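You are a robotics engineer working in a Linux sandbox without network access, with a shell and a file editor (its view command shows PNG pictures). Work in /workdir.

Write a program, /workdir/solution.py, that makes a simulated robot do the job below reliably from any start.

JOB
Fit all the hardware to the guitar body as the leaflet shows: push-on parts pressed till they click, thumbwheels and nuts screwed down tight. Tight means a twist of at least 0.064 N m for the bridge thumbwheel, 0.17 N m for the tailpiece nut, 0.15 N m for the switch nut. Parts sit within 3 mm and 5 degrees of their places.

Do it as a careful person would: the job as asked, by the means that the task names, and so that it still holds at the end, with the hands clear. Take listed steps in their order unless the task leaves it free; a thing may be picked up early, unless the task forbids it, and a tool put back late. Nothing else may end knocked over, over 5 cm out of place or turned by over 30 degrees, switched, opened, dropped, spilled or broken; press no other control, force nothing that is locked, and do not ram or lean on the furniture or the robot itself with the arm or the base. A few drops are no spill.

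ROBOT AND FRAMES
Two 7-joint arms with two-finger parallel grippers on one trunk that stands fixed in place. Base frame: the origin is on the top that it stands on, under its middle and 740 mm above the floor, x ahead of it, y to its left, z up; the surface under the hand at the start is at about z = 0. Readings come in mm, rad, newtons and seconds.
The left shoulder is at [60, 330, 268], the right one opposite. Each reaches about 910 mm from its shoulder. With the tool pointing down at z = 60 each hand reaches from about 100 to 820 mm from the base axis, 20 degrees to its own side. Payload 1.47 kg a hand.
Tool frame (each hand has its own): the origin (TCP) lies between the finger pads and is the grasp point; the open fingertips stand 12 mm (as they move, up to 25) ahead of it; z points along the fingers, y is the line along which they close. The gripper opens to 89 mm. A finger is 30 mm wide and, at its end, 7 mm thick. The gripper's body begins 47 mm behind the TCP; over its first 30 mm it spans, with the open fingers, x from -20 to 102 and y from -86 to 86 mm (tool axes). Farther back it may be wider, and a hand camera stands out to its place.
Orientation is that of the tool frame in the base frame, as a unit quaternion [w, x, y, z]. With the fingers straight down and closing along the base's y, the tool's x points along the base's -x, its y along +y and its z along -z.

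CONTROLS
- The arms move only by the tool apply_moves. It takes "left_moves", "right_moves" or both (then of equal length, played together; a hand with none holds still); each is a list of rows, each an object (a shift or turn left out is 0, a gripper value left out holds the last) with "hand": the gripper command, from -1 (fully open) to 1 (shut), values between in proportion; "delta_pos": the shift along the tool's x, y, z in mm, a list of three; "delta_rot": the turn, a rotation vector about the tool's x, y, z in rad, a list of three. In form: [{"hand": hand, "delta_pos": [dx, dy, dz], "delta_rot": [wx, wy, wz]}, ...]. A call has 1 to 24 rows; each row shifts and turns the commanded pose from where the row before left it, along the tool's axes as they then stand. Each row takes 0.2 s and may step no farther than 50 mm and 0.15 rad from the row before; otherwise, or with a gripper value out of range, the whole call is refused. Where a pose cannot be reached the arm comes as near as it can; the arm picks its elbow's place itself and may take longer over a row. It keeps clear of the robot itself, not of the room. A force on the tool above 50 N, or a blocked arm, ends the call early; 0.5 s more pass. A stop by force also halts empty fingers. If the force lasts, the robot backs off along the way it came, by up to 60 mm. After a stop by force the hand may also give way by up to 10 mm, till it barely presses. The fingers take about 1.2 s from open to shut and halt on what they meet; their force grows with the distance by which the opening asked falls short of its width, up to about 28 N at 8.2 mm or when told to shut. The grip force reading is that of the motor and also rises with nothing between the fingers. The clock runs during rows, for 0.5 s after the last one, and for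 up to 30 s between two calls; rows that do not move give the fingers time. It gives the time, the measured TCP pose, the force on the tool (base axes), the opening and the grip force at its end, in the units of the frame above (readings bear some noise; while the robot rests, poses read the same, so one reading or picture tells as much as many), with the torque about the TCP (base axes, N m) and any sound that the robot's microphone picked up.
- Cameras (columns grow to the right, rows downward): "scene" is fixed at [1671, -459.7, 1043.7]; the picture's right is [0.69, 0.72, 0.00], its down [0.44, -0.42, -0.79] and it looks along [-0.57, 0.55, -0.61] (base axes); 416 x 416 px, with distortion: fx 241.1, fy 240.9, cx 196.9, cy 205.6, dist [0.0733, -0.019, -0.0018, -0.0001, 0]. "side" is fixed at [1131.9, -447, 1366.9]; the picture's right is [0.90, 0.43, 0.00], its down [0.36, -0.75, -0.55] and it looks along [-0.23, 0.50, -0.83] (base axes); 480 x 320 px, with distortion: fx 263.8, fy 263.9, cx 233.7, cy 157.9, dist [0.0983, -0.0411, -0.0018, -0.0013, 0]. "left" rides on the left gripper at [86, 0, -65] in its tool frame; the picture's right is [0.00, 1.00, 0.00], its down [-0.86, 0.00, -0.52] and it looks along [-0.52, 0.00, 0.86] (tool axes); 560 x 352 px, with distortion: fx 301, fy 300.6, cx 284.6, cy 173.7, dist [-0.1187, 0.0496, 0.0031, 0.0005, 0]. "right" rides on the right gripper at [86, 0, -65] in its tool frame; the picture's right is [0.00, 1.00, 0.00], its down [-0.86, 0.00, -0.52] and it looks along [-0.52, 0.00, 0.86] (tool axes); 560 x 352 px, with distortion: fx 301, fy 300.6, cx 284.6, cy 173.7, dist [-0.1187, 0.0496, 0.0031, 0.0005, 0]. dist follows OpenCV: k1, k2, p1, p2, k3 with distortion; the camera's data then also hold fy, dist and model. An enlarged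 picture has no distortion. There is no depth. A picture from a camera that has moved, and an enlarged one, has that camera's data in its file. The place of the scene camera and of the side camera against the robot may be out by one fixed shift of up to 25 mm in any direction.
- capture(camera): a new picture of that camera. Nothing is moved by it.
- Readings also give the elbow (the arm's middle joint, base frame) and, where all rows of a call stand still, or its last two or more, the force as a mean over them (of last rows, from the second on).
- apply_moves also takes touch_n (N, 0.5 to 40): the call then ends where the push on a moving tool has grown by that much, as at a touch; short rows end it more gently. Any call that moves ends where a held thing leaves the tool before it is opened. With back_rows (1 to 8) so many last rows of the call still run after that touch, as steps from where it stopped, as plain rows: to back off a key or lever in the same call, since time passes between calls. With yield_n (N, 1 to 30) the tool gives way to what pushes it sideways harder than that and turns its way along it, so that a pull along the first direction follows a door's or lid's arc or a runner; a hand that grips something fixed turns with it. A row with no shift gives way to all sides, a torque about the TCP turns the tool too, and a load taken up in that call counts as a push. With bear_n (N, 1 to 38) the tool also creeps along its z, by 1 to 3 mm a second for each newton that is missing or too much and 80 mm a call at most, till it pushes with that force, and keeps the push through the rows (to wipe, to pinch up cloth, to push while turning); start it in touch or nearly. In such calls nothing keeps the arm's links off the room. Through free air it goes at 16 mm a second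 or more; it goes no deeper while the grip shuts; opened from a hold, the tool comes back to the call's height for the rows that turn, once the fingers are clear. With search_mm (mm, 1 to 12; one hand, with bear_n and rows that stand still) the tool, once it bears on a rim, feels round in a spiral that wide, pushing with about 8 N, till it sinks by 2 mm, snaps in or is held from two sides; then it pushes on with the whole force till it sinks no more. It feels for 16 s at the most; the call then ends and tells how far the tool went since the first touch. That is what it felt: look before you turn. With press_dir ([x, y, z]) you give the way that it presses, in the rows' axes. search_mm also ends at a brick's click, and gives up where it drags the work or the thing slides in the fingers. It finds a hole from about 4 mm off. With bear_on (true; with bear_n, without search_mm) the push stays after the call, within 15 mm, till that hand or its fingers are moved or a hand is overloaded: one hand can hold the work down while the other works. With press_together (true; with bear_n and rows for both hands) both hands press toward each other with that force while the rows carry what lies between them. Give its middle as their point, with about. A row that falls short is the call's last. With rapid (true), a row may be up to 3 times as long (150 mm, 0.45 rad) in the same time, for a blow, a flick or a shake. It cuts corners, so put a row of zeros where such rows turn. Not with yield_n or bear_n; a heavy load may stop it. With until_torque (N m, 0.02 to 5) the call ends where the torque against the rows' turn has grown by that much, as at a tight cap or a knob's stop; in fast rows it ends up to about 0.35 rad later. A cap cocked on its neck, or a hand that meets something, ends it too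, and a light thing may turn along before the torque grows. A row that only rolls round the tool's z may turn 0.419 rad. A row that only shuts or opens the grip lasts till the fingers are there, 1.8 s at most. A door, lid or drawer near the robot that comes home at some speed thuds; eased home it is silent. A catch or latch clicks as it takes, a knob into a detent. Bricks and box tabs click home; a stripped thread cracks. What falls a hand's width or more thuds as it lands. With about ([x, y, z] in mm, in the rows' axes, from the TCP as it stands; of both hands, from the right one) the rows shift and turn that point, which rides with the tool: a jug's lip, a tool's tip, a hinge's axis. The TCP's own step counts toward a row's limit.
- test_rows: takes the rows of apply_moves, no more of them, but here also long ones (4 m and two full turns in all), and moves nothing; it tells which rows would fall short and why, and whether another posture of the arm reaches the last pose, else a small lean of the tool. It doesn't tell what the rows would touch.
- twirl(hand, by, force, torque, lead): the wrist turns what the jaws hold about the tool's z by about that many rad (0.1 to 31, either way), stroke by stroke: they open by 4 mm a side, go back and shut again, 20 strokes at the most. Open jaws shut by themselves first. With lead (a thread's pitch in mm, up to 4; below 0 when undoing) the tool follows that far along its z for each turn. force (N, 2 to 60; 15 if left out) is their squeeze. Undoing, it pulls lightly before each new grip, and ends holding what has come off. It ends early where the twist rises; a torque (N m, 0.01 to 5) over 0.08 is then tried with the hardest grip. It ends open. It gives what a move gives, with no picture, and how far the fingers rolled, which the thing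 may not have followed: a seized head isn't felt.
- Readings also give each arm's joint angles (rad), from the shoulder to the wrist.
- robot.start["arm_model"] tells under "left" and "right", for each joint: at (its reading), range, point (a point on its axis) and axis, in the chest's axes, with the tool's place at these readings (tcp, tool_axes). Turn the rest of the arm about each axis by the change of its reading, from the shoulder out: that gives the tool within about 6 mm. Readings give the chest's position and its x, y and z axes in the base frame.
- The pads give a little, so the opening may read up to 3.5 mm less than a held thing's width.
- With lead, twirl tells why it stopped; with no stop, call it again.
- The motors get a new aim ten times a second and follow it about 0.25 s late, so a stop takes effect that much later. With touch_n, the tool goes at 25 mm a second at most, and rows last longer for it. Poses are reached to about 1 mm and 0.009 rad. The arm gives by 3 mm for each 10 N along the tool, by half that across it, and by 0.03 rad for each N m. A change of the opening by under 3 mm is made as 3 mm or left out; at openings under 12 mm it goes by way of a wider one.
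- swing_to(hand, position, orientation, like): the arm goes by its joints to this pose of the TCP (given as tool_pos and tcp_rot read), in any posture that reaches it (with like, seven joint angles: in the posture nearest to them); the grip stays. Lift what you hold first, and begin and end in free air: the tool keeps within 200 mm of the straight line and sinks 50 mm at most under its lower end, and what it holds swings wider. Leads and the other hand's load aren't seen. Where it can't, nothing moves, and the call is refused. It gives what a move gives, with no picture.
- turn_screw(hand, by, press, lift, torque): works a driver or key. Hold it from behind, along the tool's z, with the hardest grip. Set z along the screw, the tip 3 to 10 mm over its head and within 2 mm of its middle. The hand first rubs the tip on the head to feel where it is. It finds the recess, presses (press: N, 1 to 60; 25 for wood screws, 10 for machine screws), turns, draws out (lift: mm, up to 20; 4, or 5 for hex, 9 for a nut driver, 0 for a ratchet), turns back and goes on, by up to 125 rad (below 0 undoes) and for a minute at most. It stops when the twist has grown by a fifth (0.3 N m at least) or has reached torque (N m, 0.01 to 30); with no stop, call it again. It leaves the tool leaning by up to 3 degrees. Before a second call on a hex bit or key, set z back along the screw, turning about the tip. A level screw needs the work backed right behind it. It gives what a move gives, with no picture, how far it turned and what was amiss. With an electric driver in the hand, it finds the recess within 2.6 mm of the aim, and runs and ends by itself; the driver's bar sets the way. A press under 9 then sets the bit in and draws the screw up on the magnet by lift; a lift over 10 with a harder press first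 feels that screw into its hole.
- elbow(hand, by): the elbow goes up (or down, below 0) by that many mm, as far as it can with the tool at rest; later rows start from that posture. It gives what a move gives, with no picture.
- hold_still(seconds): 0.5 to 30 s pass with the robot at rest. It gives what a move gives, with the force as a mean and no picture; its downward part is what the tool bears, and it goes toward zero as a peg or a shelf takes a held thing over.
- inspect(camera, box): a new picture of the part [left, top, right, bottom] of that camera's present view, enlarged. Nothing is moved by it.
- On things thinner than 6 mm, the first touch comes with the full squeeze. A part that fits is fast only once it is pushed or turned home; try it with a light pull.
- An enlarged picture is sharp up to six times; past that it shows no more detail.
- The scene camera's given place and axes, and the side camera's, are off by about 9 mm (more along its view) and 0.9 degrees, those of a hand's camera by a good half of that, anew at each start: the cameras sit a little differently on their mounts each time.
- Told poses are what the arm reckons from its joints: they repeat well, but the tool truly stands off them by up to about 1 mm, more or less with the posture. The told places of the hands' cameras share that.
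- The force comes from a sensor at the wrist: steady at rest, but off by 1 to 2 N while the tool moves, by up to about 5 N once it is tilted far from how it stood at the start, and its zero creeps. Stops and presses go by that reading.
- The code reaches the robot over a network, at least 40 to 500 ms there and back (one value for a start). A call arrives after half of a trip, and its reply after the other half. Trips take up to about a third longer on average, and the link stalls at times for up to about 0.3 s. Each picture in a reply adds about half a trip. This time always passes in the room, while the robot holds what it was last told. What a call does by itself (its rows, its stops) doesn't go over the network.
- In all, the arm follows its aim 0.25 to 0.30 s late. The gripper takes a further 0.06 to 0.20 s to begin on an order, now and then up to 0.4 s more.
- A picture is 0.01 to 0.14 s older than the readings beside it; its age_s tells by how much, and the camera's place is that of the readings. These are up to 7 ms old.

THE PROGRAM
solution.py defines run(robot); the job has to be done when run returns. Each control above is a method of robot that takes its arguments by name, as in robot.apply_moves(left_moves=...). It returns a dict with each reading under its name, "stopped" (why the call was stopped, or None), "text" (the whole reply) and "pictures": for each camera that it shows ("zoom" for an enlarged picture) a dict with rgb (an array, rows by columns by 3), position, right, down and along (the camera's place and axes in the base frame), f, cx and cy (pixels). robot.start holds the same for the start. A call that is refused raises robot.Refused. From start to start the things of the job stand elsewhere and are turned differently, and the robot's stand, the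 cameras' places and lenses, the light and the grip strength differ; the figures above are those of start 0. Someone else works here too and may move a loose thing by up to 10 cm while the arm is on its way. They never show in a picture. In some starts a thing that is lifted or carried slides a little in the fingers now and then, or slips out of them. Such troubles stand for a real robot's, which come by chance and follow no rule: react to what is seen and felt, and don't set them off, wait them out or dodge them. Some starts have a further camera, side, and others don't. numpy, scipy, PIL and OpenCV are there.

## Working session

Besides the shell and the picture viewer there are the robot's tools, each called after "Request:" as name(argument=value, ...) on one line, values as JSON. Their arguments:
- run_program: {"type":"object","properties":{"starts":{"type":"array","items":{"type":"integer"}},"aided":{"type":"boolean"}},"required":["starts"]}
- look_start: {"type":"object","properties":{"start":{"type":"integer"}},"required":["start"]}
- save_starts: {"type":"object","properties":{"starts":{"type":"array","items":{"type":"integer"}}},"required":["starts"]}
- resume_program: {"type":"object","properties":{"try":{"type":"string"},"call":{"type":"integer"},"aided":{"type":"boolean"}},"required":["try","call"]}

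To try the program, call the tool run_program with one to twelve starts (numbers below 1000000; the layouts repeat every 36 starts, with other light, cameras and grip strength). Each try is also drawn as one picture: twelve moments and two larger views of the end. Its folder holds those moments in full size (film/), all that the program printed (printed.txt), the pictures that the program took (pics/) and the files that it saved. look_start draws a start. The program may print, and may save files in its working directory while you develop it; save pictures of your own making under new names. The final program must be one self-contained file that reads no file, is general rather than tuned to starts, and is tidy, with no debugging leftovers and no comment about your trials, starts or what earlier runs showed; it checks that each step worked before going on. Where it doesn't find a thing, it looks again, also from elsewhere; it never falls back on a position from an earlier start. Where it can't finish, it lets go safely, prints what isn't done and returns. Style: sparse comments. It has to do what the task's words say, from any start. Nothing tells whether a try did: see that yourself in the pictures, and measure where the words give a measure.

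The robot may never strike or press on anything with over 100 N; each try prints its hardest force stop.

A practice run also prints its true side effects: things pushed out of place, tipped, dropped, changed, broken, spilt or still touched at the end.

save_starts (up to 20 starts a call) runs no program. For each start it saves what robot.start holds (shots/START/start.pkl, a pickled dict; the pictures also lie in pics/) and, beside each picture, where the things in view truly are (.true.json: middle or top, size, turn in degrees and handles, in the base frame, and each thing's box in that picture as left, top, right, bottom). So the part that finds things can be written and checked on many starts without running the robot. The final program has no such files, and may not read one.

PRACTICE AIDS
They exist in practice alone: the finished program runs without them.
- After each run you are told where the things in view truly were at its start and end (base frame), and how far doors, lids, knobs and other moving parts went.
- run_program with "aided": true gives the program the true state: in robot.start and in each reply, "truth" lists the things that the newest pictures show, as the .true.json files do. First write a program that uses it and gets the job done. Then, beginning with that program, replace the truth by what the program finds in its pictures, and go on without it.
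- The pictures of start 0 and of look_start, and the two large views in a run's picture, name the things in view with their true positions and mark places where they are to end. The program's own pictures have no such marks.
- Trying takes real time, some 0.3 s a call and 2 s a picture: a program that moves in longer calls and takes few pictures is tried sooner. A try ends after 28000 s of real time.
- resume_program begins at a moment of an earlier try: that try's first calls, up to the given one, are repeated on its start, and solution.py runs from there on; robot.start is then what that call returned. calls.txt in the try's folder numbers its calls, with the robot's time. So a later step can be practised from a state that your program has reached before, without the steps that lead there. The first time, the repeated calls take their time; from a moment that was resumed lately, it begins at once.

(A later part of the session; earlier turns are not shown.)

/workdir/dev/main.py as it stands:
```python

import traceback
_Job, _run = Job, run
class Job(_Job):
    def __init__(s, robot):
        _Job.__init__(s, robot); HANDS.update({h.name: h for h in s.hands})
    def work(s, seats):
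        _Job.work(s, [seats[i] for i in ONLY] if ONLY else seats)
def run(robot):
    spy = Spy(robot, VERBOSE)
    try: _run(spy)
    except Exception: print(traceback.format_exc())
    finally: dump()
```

Request:
run_program(starts=[221,223,225,226,227,230,231,232,233,234,237,279])

```text
start 221: the program ran to its end; ended at 2044 s after 840 calls; force stops 0; side effects: none; picture: runs/038_start221/film.png
truly, at the start (base frame, mm): guitar body middle [509.0, 34.0, 35.0], turned 87.0 degrees; saddle bridge middle [379.0, 306.0, 15.0], turned 59.0 degrees; tailpiece middle [438.0, 427.0, 15.0], turned 90.0 degrees; switch washer middle [520.0, 305.0, 19.0], turned 90.0 degrees; black pickup middle [613.0, -269.0, 22.0], turned 96.0 degrees; pickup ring middle [512.0, -269.0, 12.0], turned 87.0 degrees; cream pickup middle [613.0, -361.0, 22.0], turned 82.0 degrees; pickup ring middle [507.0, -375.0, 12.0], turned 2.0 degrees; bridge thumbwheel middle [527.0, 354.0, 12.0], turned 140.0 degrees; tailpiece nut middle [464.0, 305.0, 16.0], turned 90.0 degrees; bridge thumbwheel middle [520.0, 423.0, 12.0], turned 90.0 degrees; tailpiece nut middle [464.0, 361.0, 16.0], turned 90.0 degrees; volume knob middle [508.0, 509.0, 9.0], turned 126.0 degrees; volume knob middle [430.0, 481.0, 9.0], turned 170.0 degrees; tone knob middle [558.0, 527.0, 9.0], turned 82.0 degrees; tone knob middle [631.0, 424.0, 17.0], turned 142.0 degrees
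truly, at the end (base frame, mm): guitar body middle [508.0, 34.0, 35.0], turned 87.0 degrees; saddle bridge middle [503.0, -42.0, 59.0], turned 87.0 degrees; tailpiece middle [500.0, -90.0, 49.0], turned 87.0 degrees; switch washer middle [425.0, 167.0, 43.0], turned 146.0 degrees; black pickup middle [511.0, 102.0, 40.0], turned 87.0 degrees; pickup ring middle [511.0, 102.0, 46.0], turned 87.0 degrees; cream pickup middle [506.0, 9.0, 40.0], turned 86.0 degrees; pickup ring middle [506.0, 9.0, 46.0], turned 87.0 degrees; bridge thumbwheel middle [466.0, -39.0, 47.0], turned -179.0 degrees; tailpiece nut middle [459.0, -87.0, 63.0], turned 32.0 degrees; tailpiece nut middle [541.0, -92.0, 63.0], turned 65.0 degrees; volume knob middle [625.0, -44.0, 55.0], turned 27.0 degrees; tone knob middle [620.0, -104.0, 55.0], turned -60.0 degrees; tone knob middle [580.0, -128.0, 55.0], turned 90.0 degrees; switch nut middle [425.0, 168.0, 48.0], turned -141.0 degrees; switch tip middle [425.0, 168.0, 70.0], turned 71.0 degrees
Trying again: the thumbwheel was not gripped.
Trying again: the left hand was stopped on its way (stopped in row 4 (left hand): the held thing left the tool; the commanded pose is now the measured one).
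All the hardware is fitted.

start 223: the program ran to its end; ended at 1729 s after 798 calls; force stops 0; side effects: none; picture: runs/038_start223/film.png
truly, at the start (base frame, mm): guitar body middle [514.0, 31.0, 35.0], turned 88.0 degrees; saddle bridge middle [379.0, 308.0, 15.0], turned 109.0 degrees; tailpiece middle [438.0, 427.0, 15.0], turned 90.0 degrees; switch washer middle [520.0, 305.0, 19.0], turned 90.0 degrees; black pickup middle [613.0, -269.0, 22.0], turned 96.0 degrees; pickup ring middle [512.0, -269.0, 12.0], turned 87.0 degrees; cream pickup middle [613.0, -361.0, 22.0], turned 82.0 degrees; pickup ring middle [512.0, -361.0, 12.0], turned 92.0 degrees; bridge thumbwheel middle [520.0, 365.0, 12.0], turned 90.0 degrees; tailpiece nut middle [464.0, 305.0, 16.0], turned 90.0 degrees; bridge thumbwheel middle [520.0, 423.0, 12.0], turned 90.0 degrees; tailpiece nut middle [450.0, 365.0, 16.0], turned 170.0 degrees; volume knob middle [630.0, 305.0, 17.0], turned 90.0 degrees; volume knob middle [497.0, 525.0, 9.0], turned -110.0 degrees; tone knob middle [612.0, 386.0, 17.0], turned -162.0 degrees; tone knob middle [429.0, 491.0, 9.0], turned 123.0 degrees
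truly, at the end (base frame, mm): guitar body middle [513.0, 32.0, 35.0], turned 88.0 degrees; saddle bridge middle [510.0, -44.0, 59.0], turned 88.0 degrees; tailpiece middle [509.0, -91.0, 49.0], turned 88.0 degrees; switch washer middle [426.0, 163.0, 43.0], turned 133.0 degrees; black pickup middle [514.0, 101.0, 40.0], turned 88.0 degrees; pickup ring middle [514.0, 101.0, 46.0], turned 88.0 degrees; cream pickup middle [512.0, 7.0, 40.0], turned 88.0 degrees; pickup ring middle [512.0, 7.0, 46.0], turned 89.0 degrees; bridge thumbwheel middle [473.0, -42.0, 47.0], turned 49.0 degrees; tailpiece nut middle [468.0, -90.0, 63.0], turned 37.0 degrees; bridge thumbwheel middle [547.0, -44.0, 47.0], turned 68.0 degrees; tailpiece nut middle [550.0, -93.0, 63.0], turned 116.0 degrees; volume knob middle [632.0, -43.0, 55.0], turned 26.0 degrees; volume knob middle [596.0, -70.0, 55.0], turned 98.0 degrees; tone knob middle [590.0, -128.0, 55.0], turned 74.0 degrees; tone knob middle [629.0, -103.0, 55.0], turned -46.0 degrees
All the hardware is fitted.

start 225: the program ran to its end; ended at 2065 s after 914 calls; force stops 0; side effects: none; picture: runs/038_start225/film.png
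truly, at the start (base frame, mm): guitar body middle [537.0, -76.0, 35.0], turned 85.0 degrees; saddle bridge middle [405.0, 378.0, 7.0], turned 85.0 degrees; tailpiece middle [430.0, 258.0, 15.0], turned 2.0 degrees; switch washer middle [520.0, 205.0, 19.0], turned 90.0 degrees; black pickup middle [613.0, -369.0, 22.0], turned 96.0 degrees; pickup ring middle [512.0, -369.0, 12.0], turned 87.0 degrees; cream pickup middle [613.0, -461.0, 22.0], turned 82.0 degrees; pickup ring middle [497.0, -506.0, 12.0], turned -77.0 degrees; bridge thumbwheel middle [473.0, 274.0, 12.0], turned 173.0 degrees; tailpiece nut middle [464.0, 205.0, 16.0], turned 90.0 degrees; bridge thumbwheel middle [520.0, 323.0, 12.0], turned 90.0 degrees; tailpiece nut middle [477.0, 337.0, 16.0], turned 1.0 degrees; volume knob middle [630.0, 205.0, 17.0], turned 90.0 degrees; volume knob middle [623.0, 401.0, 9.0], turned 9.0 degrees; tone knob middle [447.0, 427.0, 9.0], turned -58.0 degrees; tone knob middle [575.0, 205.0, 17.0], turned 90.0 degrees
truly, at the end (base frame, mm): guitar body middle [536.0, -77.0, 35.0], turned 84.0 degrees; saddle bridge middle [527.0, -152.0, 59.0], turned 84.0 degrees; tailpiece middle [522.0, -199.0, 49.0], turned -96.0 degrees; switch washer middle [458.0, 59.0, 43.0], turned 128.0 degrees; black pickup middle [541.0, -9.0, 40.0], turned 84.0 degrees; pickup ring middle [533.0, -102.0, 46.0], turned 85.0 degrees; cream pickup middle [532.0, -102.0, 41.0], turned 85.0 degrees; pickup ring middle [542.0, -9.0, 46.0], turned -96.0 degrees; bridge thumbwheel middle [565.0, -155.0, 47.0], turned 117.0 degrees; tailpiece nut middle [482.0, -196.0, 63.0], turned 87.0 degrees; bridge thumbwheel middle [491.0, -148.0, 47.0], turned 107.0 degrees; volume knob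 middle [650.0, -160.0, 55.0], turned 20.0 degrees; volume knob middle [612.0, -184.0, 55.0], turned -37.0 degrees; tone knob middle [643.0, -219.0, 55.0], turned -68.0 degrees; tone knob middle [601.0, -241.0, 55.0], turned 20.0 degrees; switch nut middle [458.0, 60.0, 48.0], turned -58.0 degrees
Trying again: something is in the way of the fingers at the switch tip.
All the hardware is fitted.

start 226: the program ran to its end; ended at 2080 s after 892 calls; force stops 0; side effects: none; picture: runs/038_start226/film.png
truly, at the start (base frame, mm): guitar body middle [523.0, -61.0, 35.0], turned 91.0 degrees; saddle bridge middle [365.0, 215.0, 13.0], turned 34.0 degrees; tailpiece middle [438.0, 327.0, 15.0], turned 90.0 degrees; switch washer middle [520.0, 205.0, 19.0], turned 90.0 degrees; black pickup middle [634.0, -337.0, 22.0], turned 165.0 degrees; pickup ring middle [520.0, -360.0, 12.0], turned -172.0 degrees; cream pickup middle [613.0, -461.0, 22.0], turned 82.0 degrees; pickup ring middle [512.0, -461.0, 12.0], turned 92.0 degrees; bridge thumbwheel middle [520.0, 265.0, 12.0], turned 90.0 degrees; tailpiece nut middle [464.0, 205.0, 16.0], turned 90.0 degrees; bridge thumbwheel middle [520.0, 323.0, 12.0], turned 90.0 degrees; tailpiece nut middle [464.0, 261.0, 16.0], turned 90.0 degrees; volume knob middle [516.0, 409.0, 9.0], turned -130.0 degrees; volume knob middle [420.0, 384.0, 9.0], turned 16.0 degrees; tone knob middle [595.0, 243.0, 17.0], turned -157.0 degrees; tone knob middle [590.0, 422.0, 9.0], turned -142.0 degrees
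truly, at the end (base frame, mm): guitar body middle [522.0, -62.0, 35.0], turned 91.0 degrees; saddle bridge middle [522.0, -137.0, 59.0], turned -89.0 degrees; tailpiece middle [524.0, -186.0, 49.0], turned -89.0 degrees; switch washer middle [428.0, 65.0, 43.0], turned 134.0 degrees; black pickup middle [519.0, 7.0, 40.0], turned 91.0 degrees; pickup ring middle [521.0, -87.0, 46.0], turned -88.0 degrees; cream pickup middle [521.0, -87.0, 40.0], turned 92.0 degrees; pickup ring middle [519.0, 7.0, 46.0], turned 90.0 degrees; bridge thumbwheel middle [559.0, -137.0, 47.0], turned 83.0 degrees; tailpiece nut middle [482.0, -186.0, 63.0], turned 85.0 degrees; bridge thumbwheel middle [485.0, -138.0, 47.0], turned 54.0 degrees; tailpiece nut middle [564.0, -184.0, 63.0], turned 57.0 degrees; volume knob middle [644.0, -131.0, 55.0], turned 83.0 degrees; volume knob middle [610.0, -160.0, 55.0], turned -131.0 degrees; tone knob middle [606.0, -218.0, 55.0], turned -169.0 degrees; tone knob middle [644.0, -191.0, 55.0], turned 69.0 degrees
All the hardware is fitted.

start 227: the program ran to its end; ended at 1814 s after 790 calls; force stops 0; side effects: none; picture: runs/038_start227/film.png
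truly, at the start (base frame, mm): guitar body middle [522.0, -67.0, 35.0], turned 90.0 degrees; saddle bridge middle [381.0, 222.0, 16.0], turned 27.0 degrees; tailpiece middle [425.0, 334.0, 15.0], turned 113.0 degrees; switch washer middle [520.0, 205.0, 19.0], turned 90.0 degrees; black pickup middle [617.0, -345.0, 22.0], turned 137.0 degrees; pickup ring middle [512.0, -369.0, 12.0], turned 87.0 degrees; cream pickup middle [613.0, -461.0, 22.0], turned 82.0 degrees; pickup ring middle [512.0, -461.0, 12.0], turned 92.0 degrees; bridge thumbwheel middle [520.0, 265.0, 12.0], turned 90.0 degrees; tailpiece nut middle [464.0, 205.0, 16.0], turned 90.0 degrees; bridge thumbwheel middle [520.0, 323.0, 12.0], turned 90.0 degrees; tailpiece nut middle [464.0, 261.0, 16.0], turned 90.0 degrees; volume knob middle [630.0, 205.0, 17.0], turned 90.0 degrees; volume knob middle [559.0, 392.0, 9.0], turned 25.0 degrees; tone knob middle [630.0, 265.0, 17.0], turned 90.0 degrees; tone knob middle [575.0, 205.0, 17.0], turned 90.0 degrees
truly, at the end (base frame, mm): guitar body middle [521.0, -68.0, 35.0], turned 90.0 degrees; saddle bridge middle [519.0, -144.0, 59.0], turned -90.0 degrees; tailpiece middle [520.0, -191.0, 49.0], turned -90.0 degrees; switch washer middle [431.0, 61.0, 43.0], turned 133.0 degrees; black pickup middle [521.0, 0.0, 40.0], turned 90.0 degrees; pickup ring middle [520.0, -94.0, 46.0], turned 90.0 degrees; cream pickup middle [520.0, -94.0, 40.0], turned 90.0 degrees; pickup ring middle [521.0, 0.0, 46.0], turned 90.0 degrees; tailpiece nut middle [479.0, -191.0, 63.0], turned 21.0 degrees; volume knob middle [630.0, 205.0, 17.0], turned 90.0 degrees; volume knob middle [559.0, 392.0, 9.0], turned 25.0 degrees; tone knob middle [630.0, 265.0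, 17.0], turned 90.0 degrees; tone knob middle [575.0, 205.0, 17.0], turned 90.0 degrees; switch nut middle [431.0, 61.0, 48.0], turned 134.0 degrees; switch tip middle [294.0, 60.0, 6.0], turned 96.0 degrees; pickguard middle [604.0, -6.0, 52.0], turned 90.0 degrees
Trying again: the right hand was stopped on its way (stopped in row 3 (right hand): the held thing left the tool; the commanded pose is now the measured one).
Trying again: the switch tip is not on its place.
Stopping: no loose switch tip is to be seen.
Not done: switch tip not fitted; black knob not fitted; black knob not fitted; orange knob not fitted; orange knob not fitted.

start 230: the program ran to its end; ended at 1889 s after 847 calls; force stops 0; side effects: none; picture: runs/038_start230/film.png
truly, at the start (base frame, mm): guitar body middle [541.0, 25.0, 35.0], turned 88.0 degrees; saddle bridge middle [351.0, 324.0, 12.0], turned -91.0 degrees; tailpiece middle [438.0, 427.0, 15.0], turned 90.0 degrees; switch washer middle [520.0, 305.0, 19.0], turned 90.0 degrees; black pickup middle [670.0, -252.0, 20.0], turned -17.0 degrees; pickup ring middle [545.0, -267.0, 12.0], turned -21.0 degrees; cream pickup middle [613.0, -361.0, 22.0], turned 82.0 degrees; pickup ring middle [512.0, -361.0, 12.0], turned 92.0 degrees; bridge thumbwheel middle [534.0, 385.0, 12.0], turned -173.0 degrees; tailpiece nut middle [464.0, 305.0, 16.0], turned 90.0 degrees; bridge thumbwheel middle [520.0, 423.0, 12.0], turned 90.0 degrees; tailpiece nut middle [464.0, 361.0, 16.0], turned 90.0 degrees; volume knob middle [627.0, 502.0, 9.0], turned -10.0 degrees; volume knob middle [522.0, 492.0, 9.0], turned 33.0 degrees; tone knob middle [384.0, 526.0, 9.0], turned 83.0 degrees; tone knob middle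 [577.0, 521.0, 9.0], turned -12.0 degrees
truly, at the end (base frame, mm): guitar body middle [539.0, 25.0, 35.0], turned 88.0 degrees; saddle bridge middle [535.0, -51.0, 59.0], turned -92.0 degrees; tailpiece middle [535.0, -99.0, 49.0], turned 88.0 degrees; switch washer middle [452.0, 156.0, 43.0], turned 147.0 degrees; black pickup middle [540.0, 94.0, 40.0], turned -92.0 degrees; pickup ring middle [537.0, 0.0, 46.0], turned -92.0 degrees; cream pickup middle [537.0, -1.0, 40.0], turned 88.0 degrees; pickup ring middle [540.0, 94.0, 46.0], turned 88.0 degrees; bridge thumbwheel middle [499.0, -49.0, 47.0], turned -179.0 degrees; tailpiece nut middle [493.0, -97.0, 63.0], turned 37.0 degrees; bridge thumbwheel middle [573.0, -51.0, 47.0], turned 62.0 degrees; tailpiece nut middle [575.0, -100.0, 63.0], turned 36.0 degrees; volume knob middle [658.0, -50.0, 55.0], turned -133.0 degrees; volume knob middle [622.0, -77.0, 55.0], turned 162.0 degrees; tone knob middle [655.0, -110.0, 55.0], turned 50.0 degrees; tone knob middle [615.0, -135.0, 55.0], turned -37.0 degrees
Trying again: the left hand was stopped on its way (stopped in row 9 (left hand): the held thing left the tool; the commanded pose is now the measured one).
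All the hardware is fitted.

start 231: the program ran to its end; ended at 1950 s after 890 calls; force stops 1, the hardest at 50 N; side effects: none; picture: runs/038_start231/film.png
truly, at the start (base frame, mm): guitar body middle [508.0, -72.0, 35.0], turned 85.0 degrees; saddle bridge middle [382.0, 255.0, 16.0], turned -158.0 degrees; tailpiece middle [424.0, 324.0, 15.0], turned -86.0 degrees; switch washer middle [520.0, 205.0, 19.0], turned 90.0 degrees; black pickup middle [655.0, -361.0, 22.0], turned -126.0 degrees; pickup ring middle [523.0, -366.0, 12.0], turned 87.0 degrees; cream pickup middle [624.0, -459.0, 22.0], turned 82.0 degrees; pickup ring middle [499.0, -466.0, 12.0], turned -130.0 degrees; bridge thumbwheel middle [529.0, 245.0, 12.0], turned 102.0 degrees; tailpiece nut middle [464.0, 205.0, 16.0], turned 90.0 degrees; bridge thumbwheel middle [519.0, 312.0, 12.0], turned -88.0 degrees; tailpiece nut middle [464.0, 261.0, 16.0], turned 90.0 degrees; volume knob middle [595.0, 358.0, 17.0], turned 16.0 degrees; volume knob middle [602.0, 305.0, 17.0], turned 113.0 degrees; tone knob middle [467.0, 419.0, 9.0], turned 121.0 degrees; tone knob middle [392.0, 414.0, 9.0], turned 99.0 degrees
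truly, at the end (base frame, mm): guitar body middle [507.0, -73.0, 35.0], turned 85.0 degrees; saddle bridge middle [500.0, -148.0, 59.0], turned 85.0 degrees; tailpiece middle [496.0, -196.0, 49.0], turned 85.0 degrees; switch washer middle [428.0, 63.0, 43.0], turned 128.0 degrees; black pickup middle [512.0, -4.0, 40.0], turned -95.0 degrees; pickup ring middle [503.0, -98.0, 46.0], turned 85.0 degrees; cream pickup middle [503.0, -99.0, 40.0], turned 85.0 degrees; pickup ring middle [512.0, -4.0, 46.0], turned -95.0 degrees; bridge thumbwheel middle [536.0, -151.0, 47.0], turned -25.0 degrees; tailpiece nut middle [454.0, -192.0, 63.0], turned 95.0 degrees; bridge thumbwheel middle [462.0, -145.0, 47.0], turned -131.0 degrees; tailpiece nut middle [536.0, -199.0, 63.0], turned 29.0 degrees; volume knob middle [584.0, -179.0, 55.0], turned -82.0 degrees; volume knob middle [621.0, -155.0, 55.0], turned 118.0 degrees; tone knob middle [574.0, -237.0, 55.0], turned 113.0 degrees; tone knob middle [615.0, -214.0, 55.0], turned 103.0 degrees
Trying again: the right hand was stopped on its way (stopped in row 2 (right hand): the arm was blocked (upper arm on something outside); the commanded pose is now the measured one).
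All the hardware is fitted.

start 232: the program ran to its end; ended at 2764 s after 1030 calls; force stops 0; side effects: none; picture: runs/038_start232/film.png
truly, at the start (base frame, mm): guitar body middle [518.0, -31.0, 35.0], turned 90.0 degrees; saddle bridge middle [356.0, 247.0, 12.0], turned 129.0 degrees; tailpiece middle [438.0, 377.0, 15.0], turned 90.0 degrees; switch washer middle [520.0, 255.0, 19.0], turned 90.0 degrees; black pickup middle [668.0, -288.0, 21.0], turned -78.0 degrees; pickup ring middle [546.0, -309.0, 12.0], turned -16.0 degrees; cream pickup middle [613.0, -411.0, 22.0], turned 82.0 degrees; pickup ring middle [499.0, -427.0, 12.0], turned 99.0 degrees; bridge thumbwheel middle [520.0, 315.0, 12.0], turned 90.0 degrees; tailpiece nut middle [464.0, 255.0, 16.0], turned 90.0 degrees; bridge thumbwheel middle [520.0, 373.0, 12.0], turned 90.0 degrees; tailpiece nut middle [464.0, 311.0, 16.0], turned 90.0 degrees; volume knob middle [443.0, 451.0, 9.0], turned 59.0 degrees; volume knob middle [387.0, 444.0, 9.0], turned -10.0 degrees; tone knob middle [590.0, 338.0, 17.0], turned -127.0 degrees; tone knob middle [583.0, 266.0, 17.0], turned 118.0 degrees
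truly, at the end (base frame, mm): guitar body middle [516.0, -31.0, 35.0], turned 90.0 degrees; saddle bridge middle [514.0, -106.0, 59.0], turned 89.0 degrees; tailpiece middle [515.0, -155.0, 49.0], turned -90.0 degrees; switch washer middle [426.0, 99.0, 43.0], turned -53.0 degrees; black pickup middle [515.0, 38.0, 40.0], turned -90.0 degrees; pickup ring middle [515.0, -56.0, 47.0], turned -91.0 degrees; cream pickup middle [515.0, -56.0, 40.0], turned 90.0 degrees; pickup ring middle [515.0, 38.0, 46.0], turned 90.0 degrees; bridge thumbwheel middle [552.0, -107.0, 47.0], turned 39.0 degrees; tailpiece nut middle [556.0, -155.0, 63.0], turned 19.0 degrees; bridge thumbwheel middle [478.0, -106.0, 47.0], turned 59.0 degrees; volume knob middle [637.0, -103.0, 55.0], turned -102.0 degrees; volume knob middle [602.0, -131.0, 55.0], turned -168.0 degrees; tone knob middle [597.0, -189.0, 55.0], turned 118.0 degrees; tone knob middle [636.0, -163.0, 55.0], turned 43.0 degrees; switch nut middle [426.0, 98.0, 48.0], turned 164.0 degrees
Trying again: the right hand was stopped on its way (stopped in row 8 (right hand): the held thing left the tool; the commanded pose is now the measured one).
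Trying again: the right hand was stopped on its way (stopped in row 10 (right hand): the held thing left the tool; the commanded pose is now the measured one).
Trying again: something is in the way of the fingers at the pickup ring.
Not done: the pickup ring may not be fully home.

start 233: the program ran to its end; ended at 1924 s after 894 calls; force stops 0; side effects: none; picture: runs/038_start233/film.png
truly, at the start (base frame, mm): guitar body middle [525.0, -71.0, 35.0], turned 95.0 degrees; saddle bridge middle [384.0, 242.0, 16.0], turned 152.0 degrees; tailpiece middle [438.0, 327.0, 15.0], turned 90.0 degrees; switch washer middle [520.0, 205.0, 19.0], turned 90.0 degrees; black pickup middle [631.0, -354.0, 22.0], turned 62.0 degrees; pickup ring middle [516.0, -371.0, 12.0], turned 87.0 degrees; cream pickup middle [617.0, -464.0, 22.0], turned 82.0 degrees; pickup ring middle [498.0, -466.0, 12.0], turned -157.0 degrees; bridge thumbwheel middle [520.0, 265.0, 12.0], turned 90.0 degrees; tailpiece nut middle [464.0, 205.0, 16.0], turned 90.0 degrees; bridge thumbwheel middle [520.0, 323.0, 12.0], turned 90.0 degrees; tailpiece nut middle [475.0, 290.0, 16.0], turned 10.0 degrees; volume knob middle [518.0, 417.0, 9.0], turned 157.0 degrees; volume knob middle [407.0, 410.0, 9.0], turned -132.0 degrees; tone knob middle [630.0, 265.0, 17.0], turned 90.0 degrees; tone knob middle [575.0, 205.0, 17.0], turned 90.0 degrees
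truly, at the end (base frame, mm): guitar body middle [524.0, -71.0, 35.0], turned 95.0 degrees; saddle bridge middle [529.0, -147.0, 59.0], turned -85.0 degrees; tailpiece middle [534.0, -193.0, 49.0], turned -85.0 degrees; switch washer middle [422.0, 49.0, 43.0], turned 154.0 degrees; black pickup middle [517.0, -3.0, 40.0], turned 95.0 degrees; pickup ring middle [526.0, -97.0, 46.0], turned 95.0 degrees; cream pickup middle [526.0, -97.0, 40.0], turned 96.0 degrees; pickup ring middle [517.0, -3.0, 46.0], turned -84.0 degrees; bridge thumbwheel middle [567.0, -143.0, 47.0], turned 39.0 degrees; tailpiece nut middle [494.0, -198.0, 63.0], turned 20.0 degrees; bridge thumbwheel middle [493.0, -150.0, 47.0], turned 87.0 degrees; tailpiece nut middle [575.0, -191.0, 63.0], turned -61.0 degrees; volume knob middle [651.0, -131.0, 55.0], turned 34.0 degrees; volume knob middle [619.0, -163.0, 55.0], turned 126.0 degrees; tone knob middle [656.0, -191.0, 55.0], turned 8.0 degrees; tone knob middle [619.0, -221.0, 55.0], turned 78.0 degrees
Trying again: the right hand was stopped on its way (stopped in row 12 (right hand): the held thing left the tool; the commanded pose is now the measured one).
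All the hardware is fitted.

start 234: the program ran to its end; ended at 1820 s after 885 calls; force stops 1, the hardest at 50 N; side effects: none; picture: runs/038_start234/film.png
truly, at the start (base frame, mm): guitar body middle [528.0, -68.0, 35.0], turned 89.0 degrees; saddle bridge middle [354.0, 218.0, 8.0], turned -176.0 degrees; tailpiece middle [439.0, 340.0, 15.0], turned 90.0 degrees; switch washer middle [520.0, 205.0, 19.0], turned 90.0 degrees; black pickup middle [662.0, -333.0, 21.0], turned -102.0 degrees; pickup ring middle [511.0, -362.0, 12.0], turned 88.0 degrees; cream pickup middle [614.0, -451.0, 22.0], turned 83.0 degrees; pickup ring middle [503.0, -499.0, 12.0], turned -160.0 degrees; bridge thumbwheel middle [520.0, 265.0, 12.0], turned 90.0 degrees; tailpiece nut middle [464.0, 205.0, 16.0], turned 90.0 degrees; bridge thumbwheel middle [520.0, 323.0, 12.0], turned 90.0 degrees; tailpiece nut middle [419.0, 276.0, 16.0], turned -1.0 degrees; volume knob middle [630.0, 205.0, 17.0], turned 90.0 degrees; volume knob middle [612.0, 422.0, 9.0], turned 137.0 degrees; tone knob middle [613.0, 276.0, 17.0], turned -70.0 degrees; tone knob middle [575.0, 205.0, 17.0], turned 90.0 degrees
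truly, at the end (base frame, mm): guitar body middle [526.0, -68.0, 35.0], turned 89.0 degrees; saddle bridge middle [524.0, -144.0, 59.0], turned 89.0 degrees; tailpiece middle [522.0, -191.0, 49.0], turned -91.0 degrees; switch washer middle [439.0, 62.0, 43.0], turned 133.0 degrees; black pickup middle [527.0, 0.0, 40.0], turned -91.0 degrees; pickup ring middle [525.0, -94.0, 46.0], turned 88.0 degrees; cream pickup middle [525.0, -94.0, 40.0], turned 88.0 degrees; pickup ring middle [527.0, 0.0, 46.0], turned -92.0 degrees; bridge thumbwheel middle [560.0, -145.0, 47.0], turned 54.0 degrees; tailpiece nut middle [481.0, -191.0, 63.0], turned 16.0 degrees; bridge thumbwheel middle [486.0, -143.0, 47.0], turned 51.0 degrees; tailpiece nut middle [563.0, -193.0, 63.0], turned -75.0 degrees; volume knob middle [645.0, -143.0, 55.0], turned 22.0 degrees; volume knob middle [610.0, -170.0, 55.0], turned -22.0 degrees; tone knob middle [643.0, -203.0, 55.0], turned -134.0 degrees; tone knob middle [603.0, -228.0, 55.0], turned 29.0 degrees
All the hardware is fitted.

start 237: the program ran to its end; ended at 2141 s after 898 calls; force stops 0; side effects: none; picture: runs/038_start237/film.png
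truly, at the start (base frame, mm): guitar body middle [538.0, -66.0, 35.0], turned 90.0 degrees; saddle bridge middle [378.0, 188.0, 15.0], turned 111.0 degrees; tailpiece middle [438.0, 327.0, 15.0], turned 90.0 degrees; switch washer middle [520.0, 205.0, 19.0], turned 90.0 degrees; black pickup middle [613.0, -369.0, 22.0], turned 96.0 degrees; pickup ring middle [511.0, -345.0, 12.0], turned 126.0 degrees; cream pickup middle [613.0, -461.0, 22.0], turned 82.0 degrees; pickup ring middle [521.0, -500.0, 12.0], turned 154.0 degrees; bridge thumbwheel middle [520.0, 265.0, 12.0], turned 90.0 degrees; tailpiece nut middle [464.0, 205.0, 16.0], turned 90.0 degrees; bridge thumbwheel middle [520.0, 323.0, 12.0], turned 90.0 degrees; tailpiece nut middle [464.0, 261.0, 16.0], turned 90.0 degrees; volume knob middle [606.0, 202.0, 17.0], turned 60.0 degrees; volume knob middle [449.0, 423.0, 9.0], turned -9.0 degrees; tone knob middle [495.0, 417.0, 9.0], turned 84.0 degrees; tone knob middle [618.0, 411.0, 9.0], turned 13.0 degrees
truly, at the end (base frame, mm): guitar body middle [538.0, -66.0, 35.0], turned 90.0 degrees; saddle bridge middle [537.0, -143.0, 59.0], turned 90.0 degrees; tailpiece middle [537.0, -190.0, 49.0], turned -90.0 degrees; switch washer middle [446.0, 62.0, 43.0], turned 134.0 degrees; black pickup middle [536.0, 1.0, 40.0], turned 90.0 degrees; pickup ring middle [537.0, -92.0, 46.0], turned 91.0 degrees; cream pickup middle [537.0, -92.0, 40.0], turned 90.0 degrees; pickup ring middle [536.0, 2.0, 46.0], turned 90.0 degrees; bridge thumbwheel middle [574.0, -142.0, 47.0], turned 22.0 degrees; tailpiece nut middle [496.0, -190.0, 63.0], turned 24.0 degrees; bridge thumbwheel middle [500.0, -142.0, 47.0], turned 100.0 degrees; tailpiece nut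 middle [578.0, -190.0, 63.0], turned 39.0 degrees; volume knob middle [659.0, -138.0, 55.0], turned 86.0 degrees; volume knob middle [624.0, -166.0, 55.0], turned -161.0 degrees; tone knob middle [619.0, -224.0, 55.0], turned -65.0 degrees; tone knob middle [658.0, -198.0, 55.0], turned -133.0 degrees
Trying again: the tailpiece nut was not gripped.
All the hardware is fitted.

start 279: the program ran to its end; ended at 2097 s after 932 calls; force stops 0; side effects: none; picture: runs/038_start279/film.png
truly, at the start (base frame, mm): guitar body middle [530.0, -66.0, 35.0], turned 93.0 degrees; saddle bridge middle [400.0, 254.0, 16.0], turned 47.0 degrees; tailpiece middle [438.0, 327.0, 15.0], turned 90.0 degrees; switch washer middle [520.0, 205.0, 19.0], turned 90.0 degrees; black pickup middle [647.0, -359.0, 22.0], turned 15.0 degrees; pickup ring middle [542.0, -356.0, 12.0], turned 3.0 degrees; cream pickup middle [620.0, -465.0, 22.0], turned 80.0 degrees; pickup ring middle [489.0, -512.0, 11.0], turned -79.0 degrees; bridge thumbwheel middle [520.0, 265.0, 12.0], turned 90.0 degrees; tailpiece nut middle [464.0, 205.0, 16.0], turned 90.0 degrees; bridge thumbwheel middle [538.0, 216.0, 12.0], turned -119.0 degrees; tailpiece nut middle [476.0, 274.0, 16.0], turned 169.0 degrees; volume knob middle [636.0, 283.0, 17.0], turned -104.0 degrees; volume knob middle [523.0, 404.0, 9.0], turned -175.0 degrees; tone knob middle [414.0, 412.0, 9.0], turned -128.0 degrees; tone knob middle [577.0, 416.0, 9.0], turned 40.0 degrees
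truly, at the end (base frame, mm): guitar body middle [529.0, -66.0, 35.0], turned 93.0 degrees; saddle bridge middle [533.0, -141.0, 59.0], turned -87.0 degrees; tailpiece middle [535.0, -190.0, 49.0], turned -87.0 degrees; switch washer middle [430.0, 57.0, 43.0], turned 123.0 degrees; black pickup middle [523.0, 2.0, 40.0], turned 93.0 degrees; pickup ring middle [529.0, -91.0, 46.0], turned 93.0 degrees; cream pickup middle [529.0, -91.0, 40.0], turned 94.0 degrees; pickup ring middle [523.0, 2.0, 46.0], turned -87.0 degrees; bridge thumbwheel middle [495.0, -144.0, 47.0], turned 72.0 degrees; tailpiece nut middle [576.0, -187.0, 63.0], turned 23.0 degrees; bridge thumbwheel middle [569.0, -139.0, 47.0], turned 155.0 degrees; tailpiece nut middle [494.0, -192.0, 63.0], turned 124.0 degrees; volume knob middle [654.0, -130.0, 55.0], turned -169.0 degrees; volume knob middle [620.0, -160.0, 55.0], turned 59.0 degrees; tone knob middle [619.0, -218.0, 55.0], turned 110.0 degrees; tone knob middle [656.0, -190.0, 55.0], turned -68.0 degrees
Trying again: something is in the way of the fingers at the switch tip.
All the hardware is fitted.
```

```bash
cd /workdir; for s in 231 234; do grep STOP runs/038_start$s/out.txt | grep -v "touch\|twist\|left the tool" | cut -c1-250; done; grep -h leant runs/038*/out.txt | cut -c1-300 | head; grep -n "Trying\|== switch tip\|== pickup ring" runs/038_start227/out.txt runs/038_start232/out.txt runs/038_start231/out.txt | cut -c1-140
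```

```text
  #451 t=1133 apply_moves r  p=[489.9, -459.0, 36.0] F=[0.0, 0.1, 0.1] Mz=-0.01 w=50.0 g=27.4 e=536/0.0 STOP:row 2 the arm was blocked (upper arm on something outside) ['the right upper arm leant on something, up to 14 N', 'stops so far: 1']
  #527 t=1249 apply_moves r  p=[588.3, -27.1, 79.1] F=[-0.1, 0.3, 0.5] Mz=0.0 w=0.0 g=20.2 e=479/-0.0 STOP:row 4 the force on the tool passed its limit at 50 N (the readings are from after the stop) ['heard: snap', 'stops so far: 2, the hardest at 50
  #657 t=1507 apply_moves l  p=[437.5, 63.4, 103.7] F=[0.6, 0.1, 0.8] Mz=0.04 w=0.0 g=22.5 e=550/0.3 STOP:row 3 the force on the tool passed its limit at 50 N (the readings are from after the stop) ['heard: snap', 'stops so far: 1, the hardest at 50 
  #443 t=1121 swing_to r {'position': [499.5857881451169, -466.47436547293023, 165.0]} p=[499.5, -466.6, 164.9] F=[-0.2, 0.2, 0.2] Mz=0.0 w=59.9 g=0.0 e=558/0.0  ['the right upper arm leant on something, up to 9 N']
  #451 t=1133 apply_moves r  p=[489.9, -459.0, 36.0] F=[0.0, 0.1, 0.1] Mz=-0.01 w=50.0 g=27.4 e=536/0.0 STOP:row 2 the arm was blocked (upper arm on something outside) ['the right upper arm leant on something, up to 14 N', 'stops so far: 1']
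runs/038_start227/out.txt:476:Trying again: the right hand was stopped on its way (stopped in row 3 (right hand): the held thing left the to
runs/038_start227/out.txt:517:#467 == pickup ring [-26.    0.   41.9]
runs/038_start227/out.txt:557:#500 == pickup ring [68.   0.  41.9]
runs/038_start227/out.txt:720:#635 == switch tip [128.   90.   60.3]
runs/038_start227/out.txt:782:Trying again: the switch tip is not on its place.
runs/038_start232/out.txt:418:#384 == pickup ring [-26.    0.   41.9]
runs/038_start232/out.txt:436:Trying again: the right hand was stopped on its way (stopped in row 8 (right hand): the held thing left the to
runs/038_start232/out.txt:467:Trying again: the right hand was stopped on its way (stopped in row 10 (right hand): the held thing left the t
runs/038_start232/out.txt:566:Trying again: something is in the way of the fingers at the pickup ring.
runs/038_start232/out.txt:613:#569 == pickup ring [68.   0.  41.9]
runs/038_start232/out.txt:812:#745 == switch tip [128.   90.   60.3]
runs/038_start231/out.txt:443:#405 == pickup ring [-26.    0.   41.9]
runs/038_start231/out.txt:483:#438 == pickup ring [68.   0.  41.9]
runs/038_start231/out.txt:500:Trying again: the right hand was stopped on its way (stopped in row 2 (right hand): the arm was blocked (upper
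runs/038_start231/out.txt:673:#595 == switch tip [128.   90.   60.3]
```

```bash
cd /workdir; ls; wc -l src/*.py; cat mk.sh; cat log.sh nt.sh
```

```text
__pycache__
dev
ed.py
log.sh
mk.sh
nt.sh
pic.py
pics
runs
shots
show.py
solution.py
src
start0
tmp
  281 src/10_vision.py
  235 src/20_hand.py
  163 src/30_models.py
  260 src/40_finding.py
  629 src/50_job.py
   11 src/90_run.py
 1579 total
#!/bin/bash
# mk.sh 'python settings' [dev files]: dev build; mk.sh alone: final build
cd /workdir
if [ $# -eq 0 ]; then cat src/*.py | grep -v '^ *note(' > solution.py
else S="$1"; shift; (cat src/*.py dev/spy.py; echo "ONLY=None; VERBOSE=True"; echo "$S"; cat dev/main.py "$@") > solution.py; fi
python3 -m py_compile solution.py
#!/bin/bash
# log.sh RUN from to : calls and notes between call numbers
f=$(ls -d /workdir/runs/*$1* | head -1)/out.txt
awk -v a=$2 -v b=$3 '{ if (match($0,/#[0-9]+/)) n=substr($0,RSTART+1,RLENGTH-1)+0; if (n>=a && n<=b) print }' $f | sed -E "s/apply_moves /mv/; s/swing_to /sw/; s/\{'position[^}]*\}//; s/, 'press_dir[^]]*\]//; s/ t=[0-9]+//; s/ Mz=[-0-9.]+//; s/ g=0\.[0-9]//; s/ e=[-0-9./]+//; s/\{'touch_n': 4\}/T/; s/array//g; s/ +/ /g; s/, /,/g" | sed -E "s/\['stops so far[^]]*\]//" | cut -c1-200
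#!/bin/bash
# nt.sh RUN from to [grep -v pattern]: notes only
awk -v a=$2 -v b=$3 '{ if (match($0,/#[0-9]+/)) n=substr($0,RSTART+1,RLENGTH-1)+0; if (n>=a && n<=b) print }' /workdir/runs/$1/out.txt | grep -v '^  #' | sed -E 's/array//g; s/ +/ /g; s/\[ /[/g' | grep -v "${4:-zzzz}" | cut -c1-140
```

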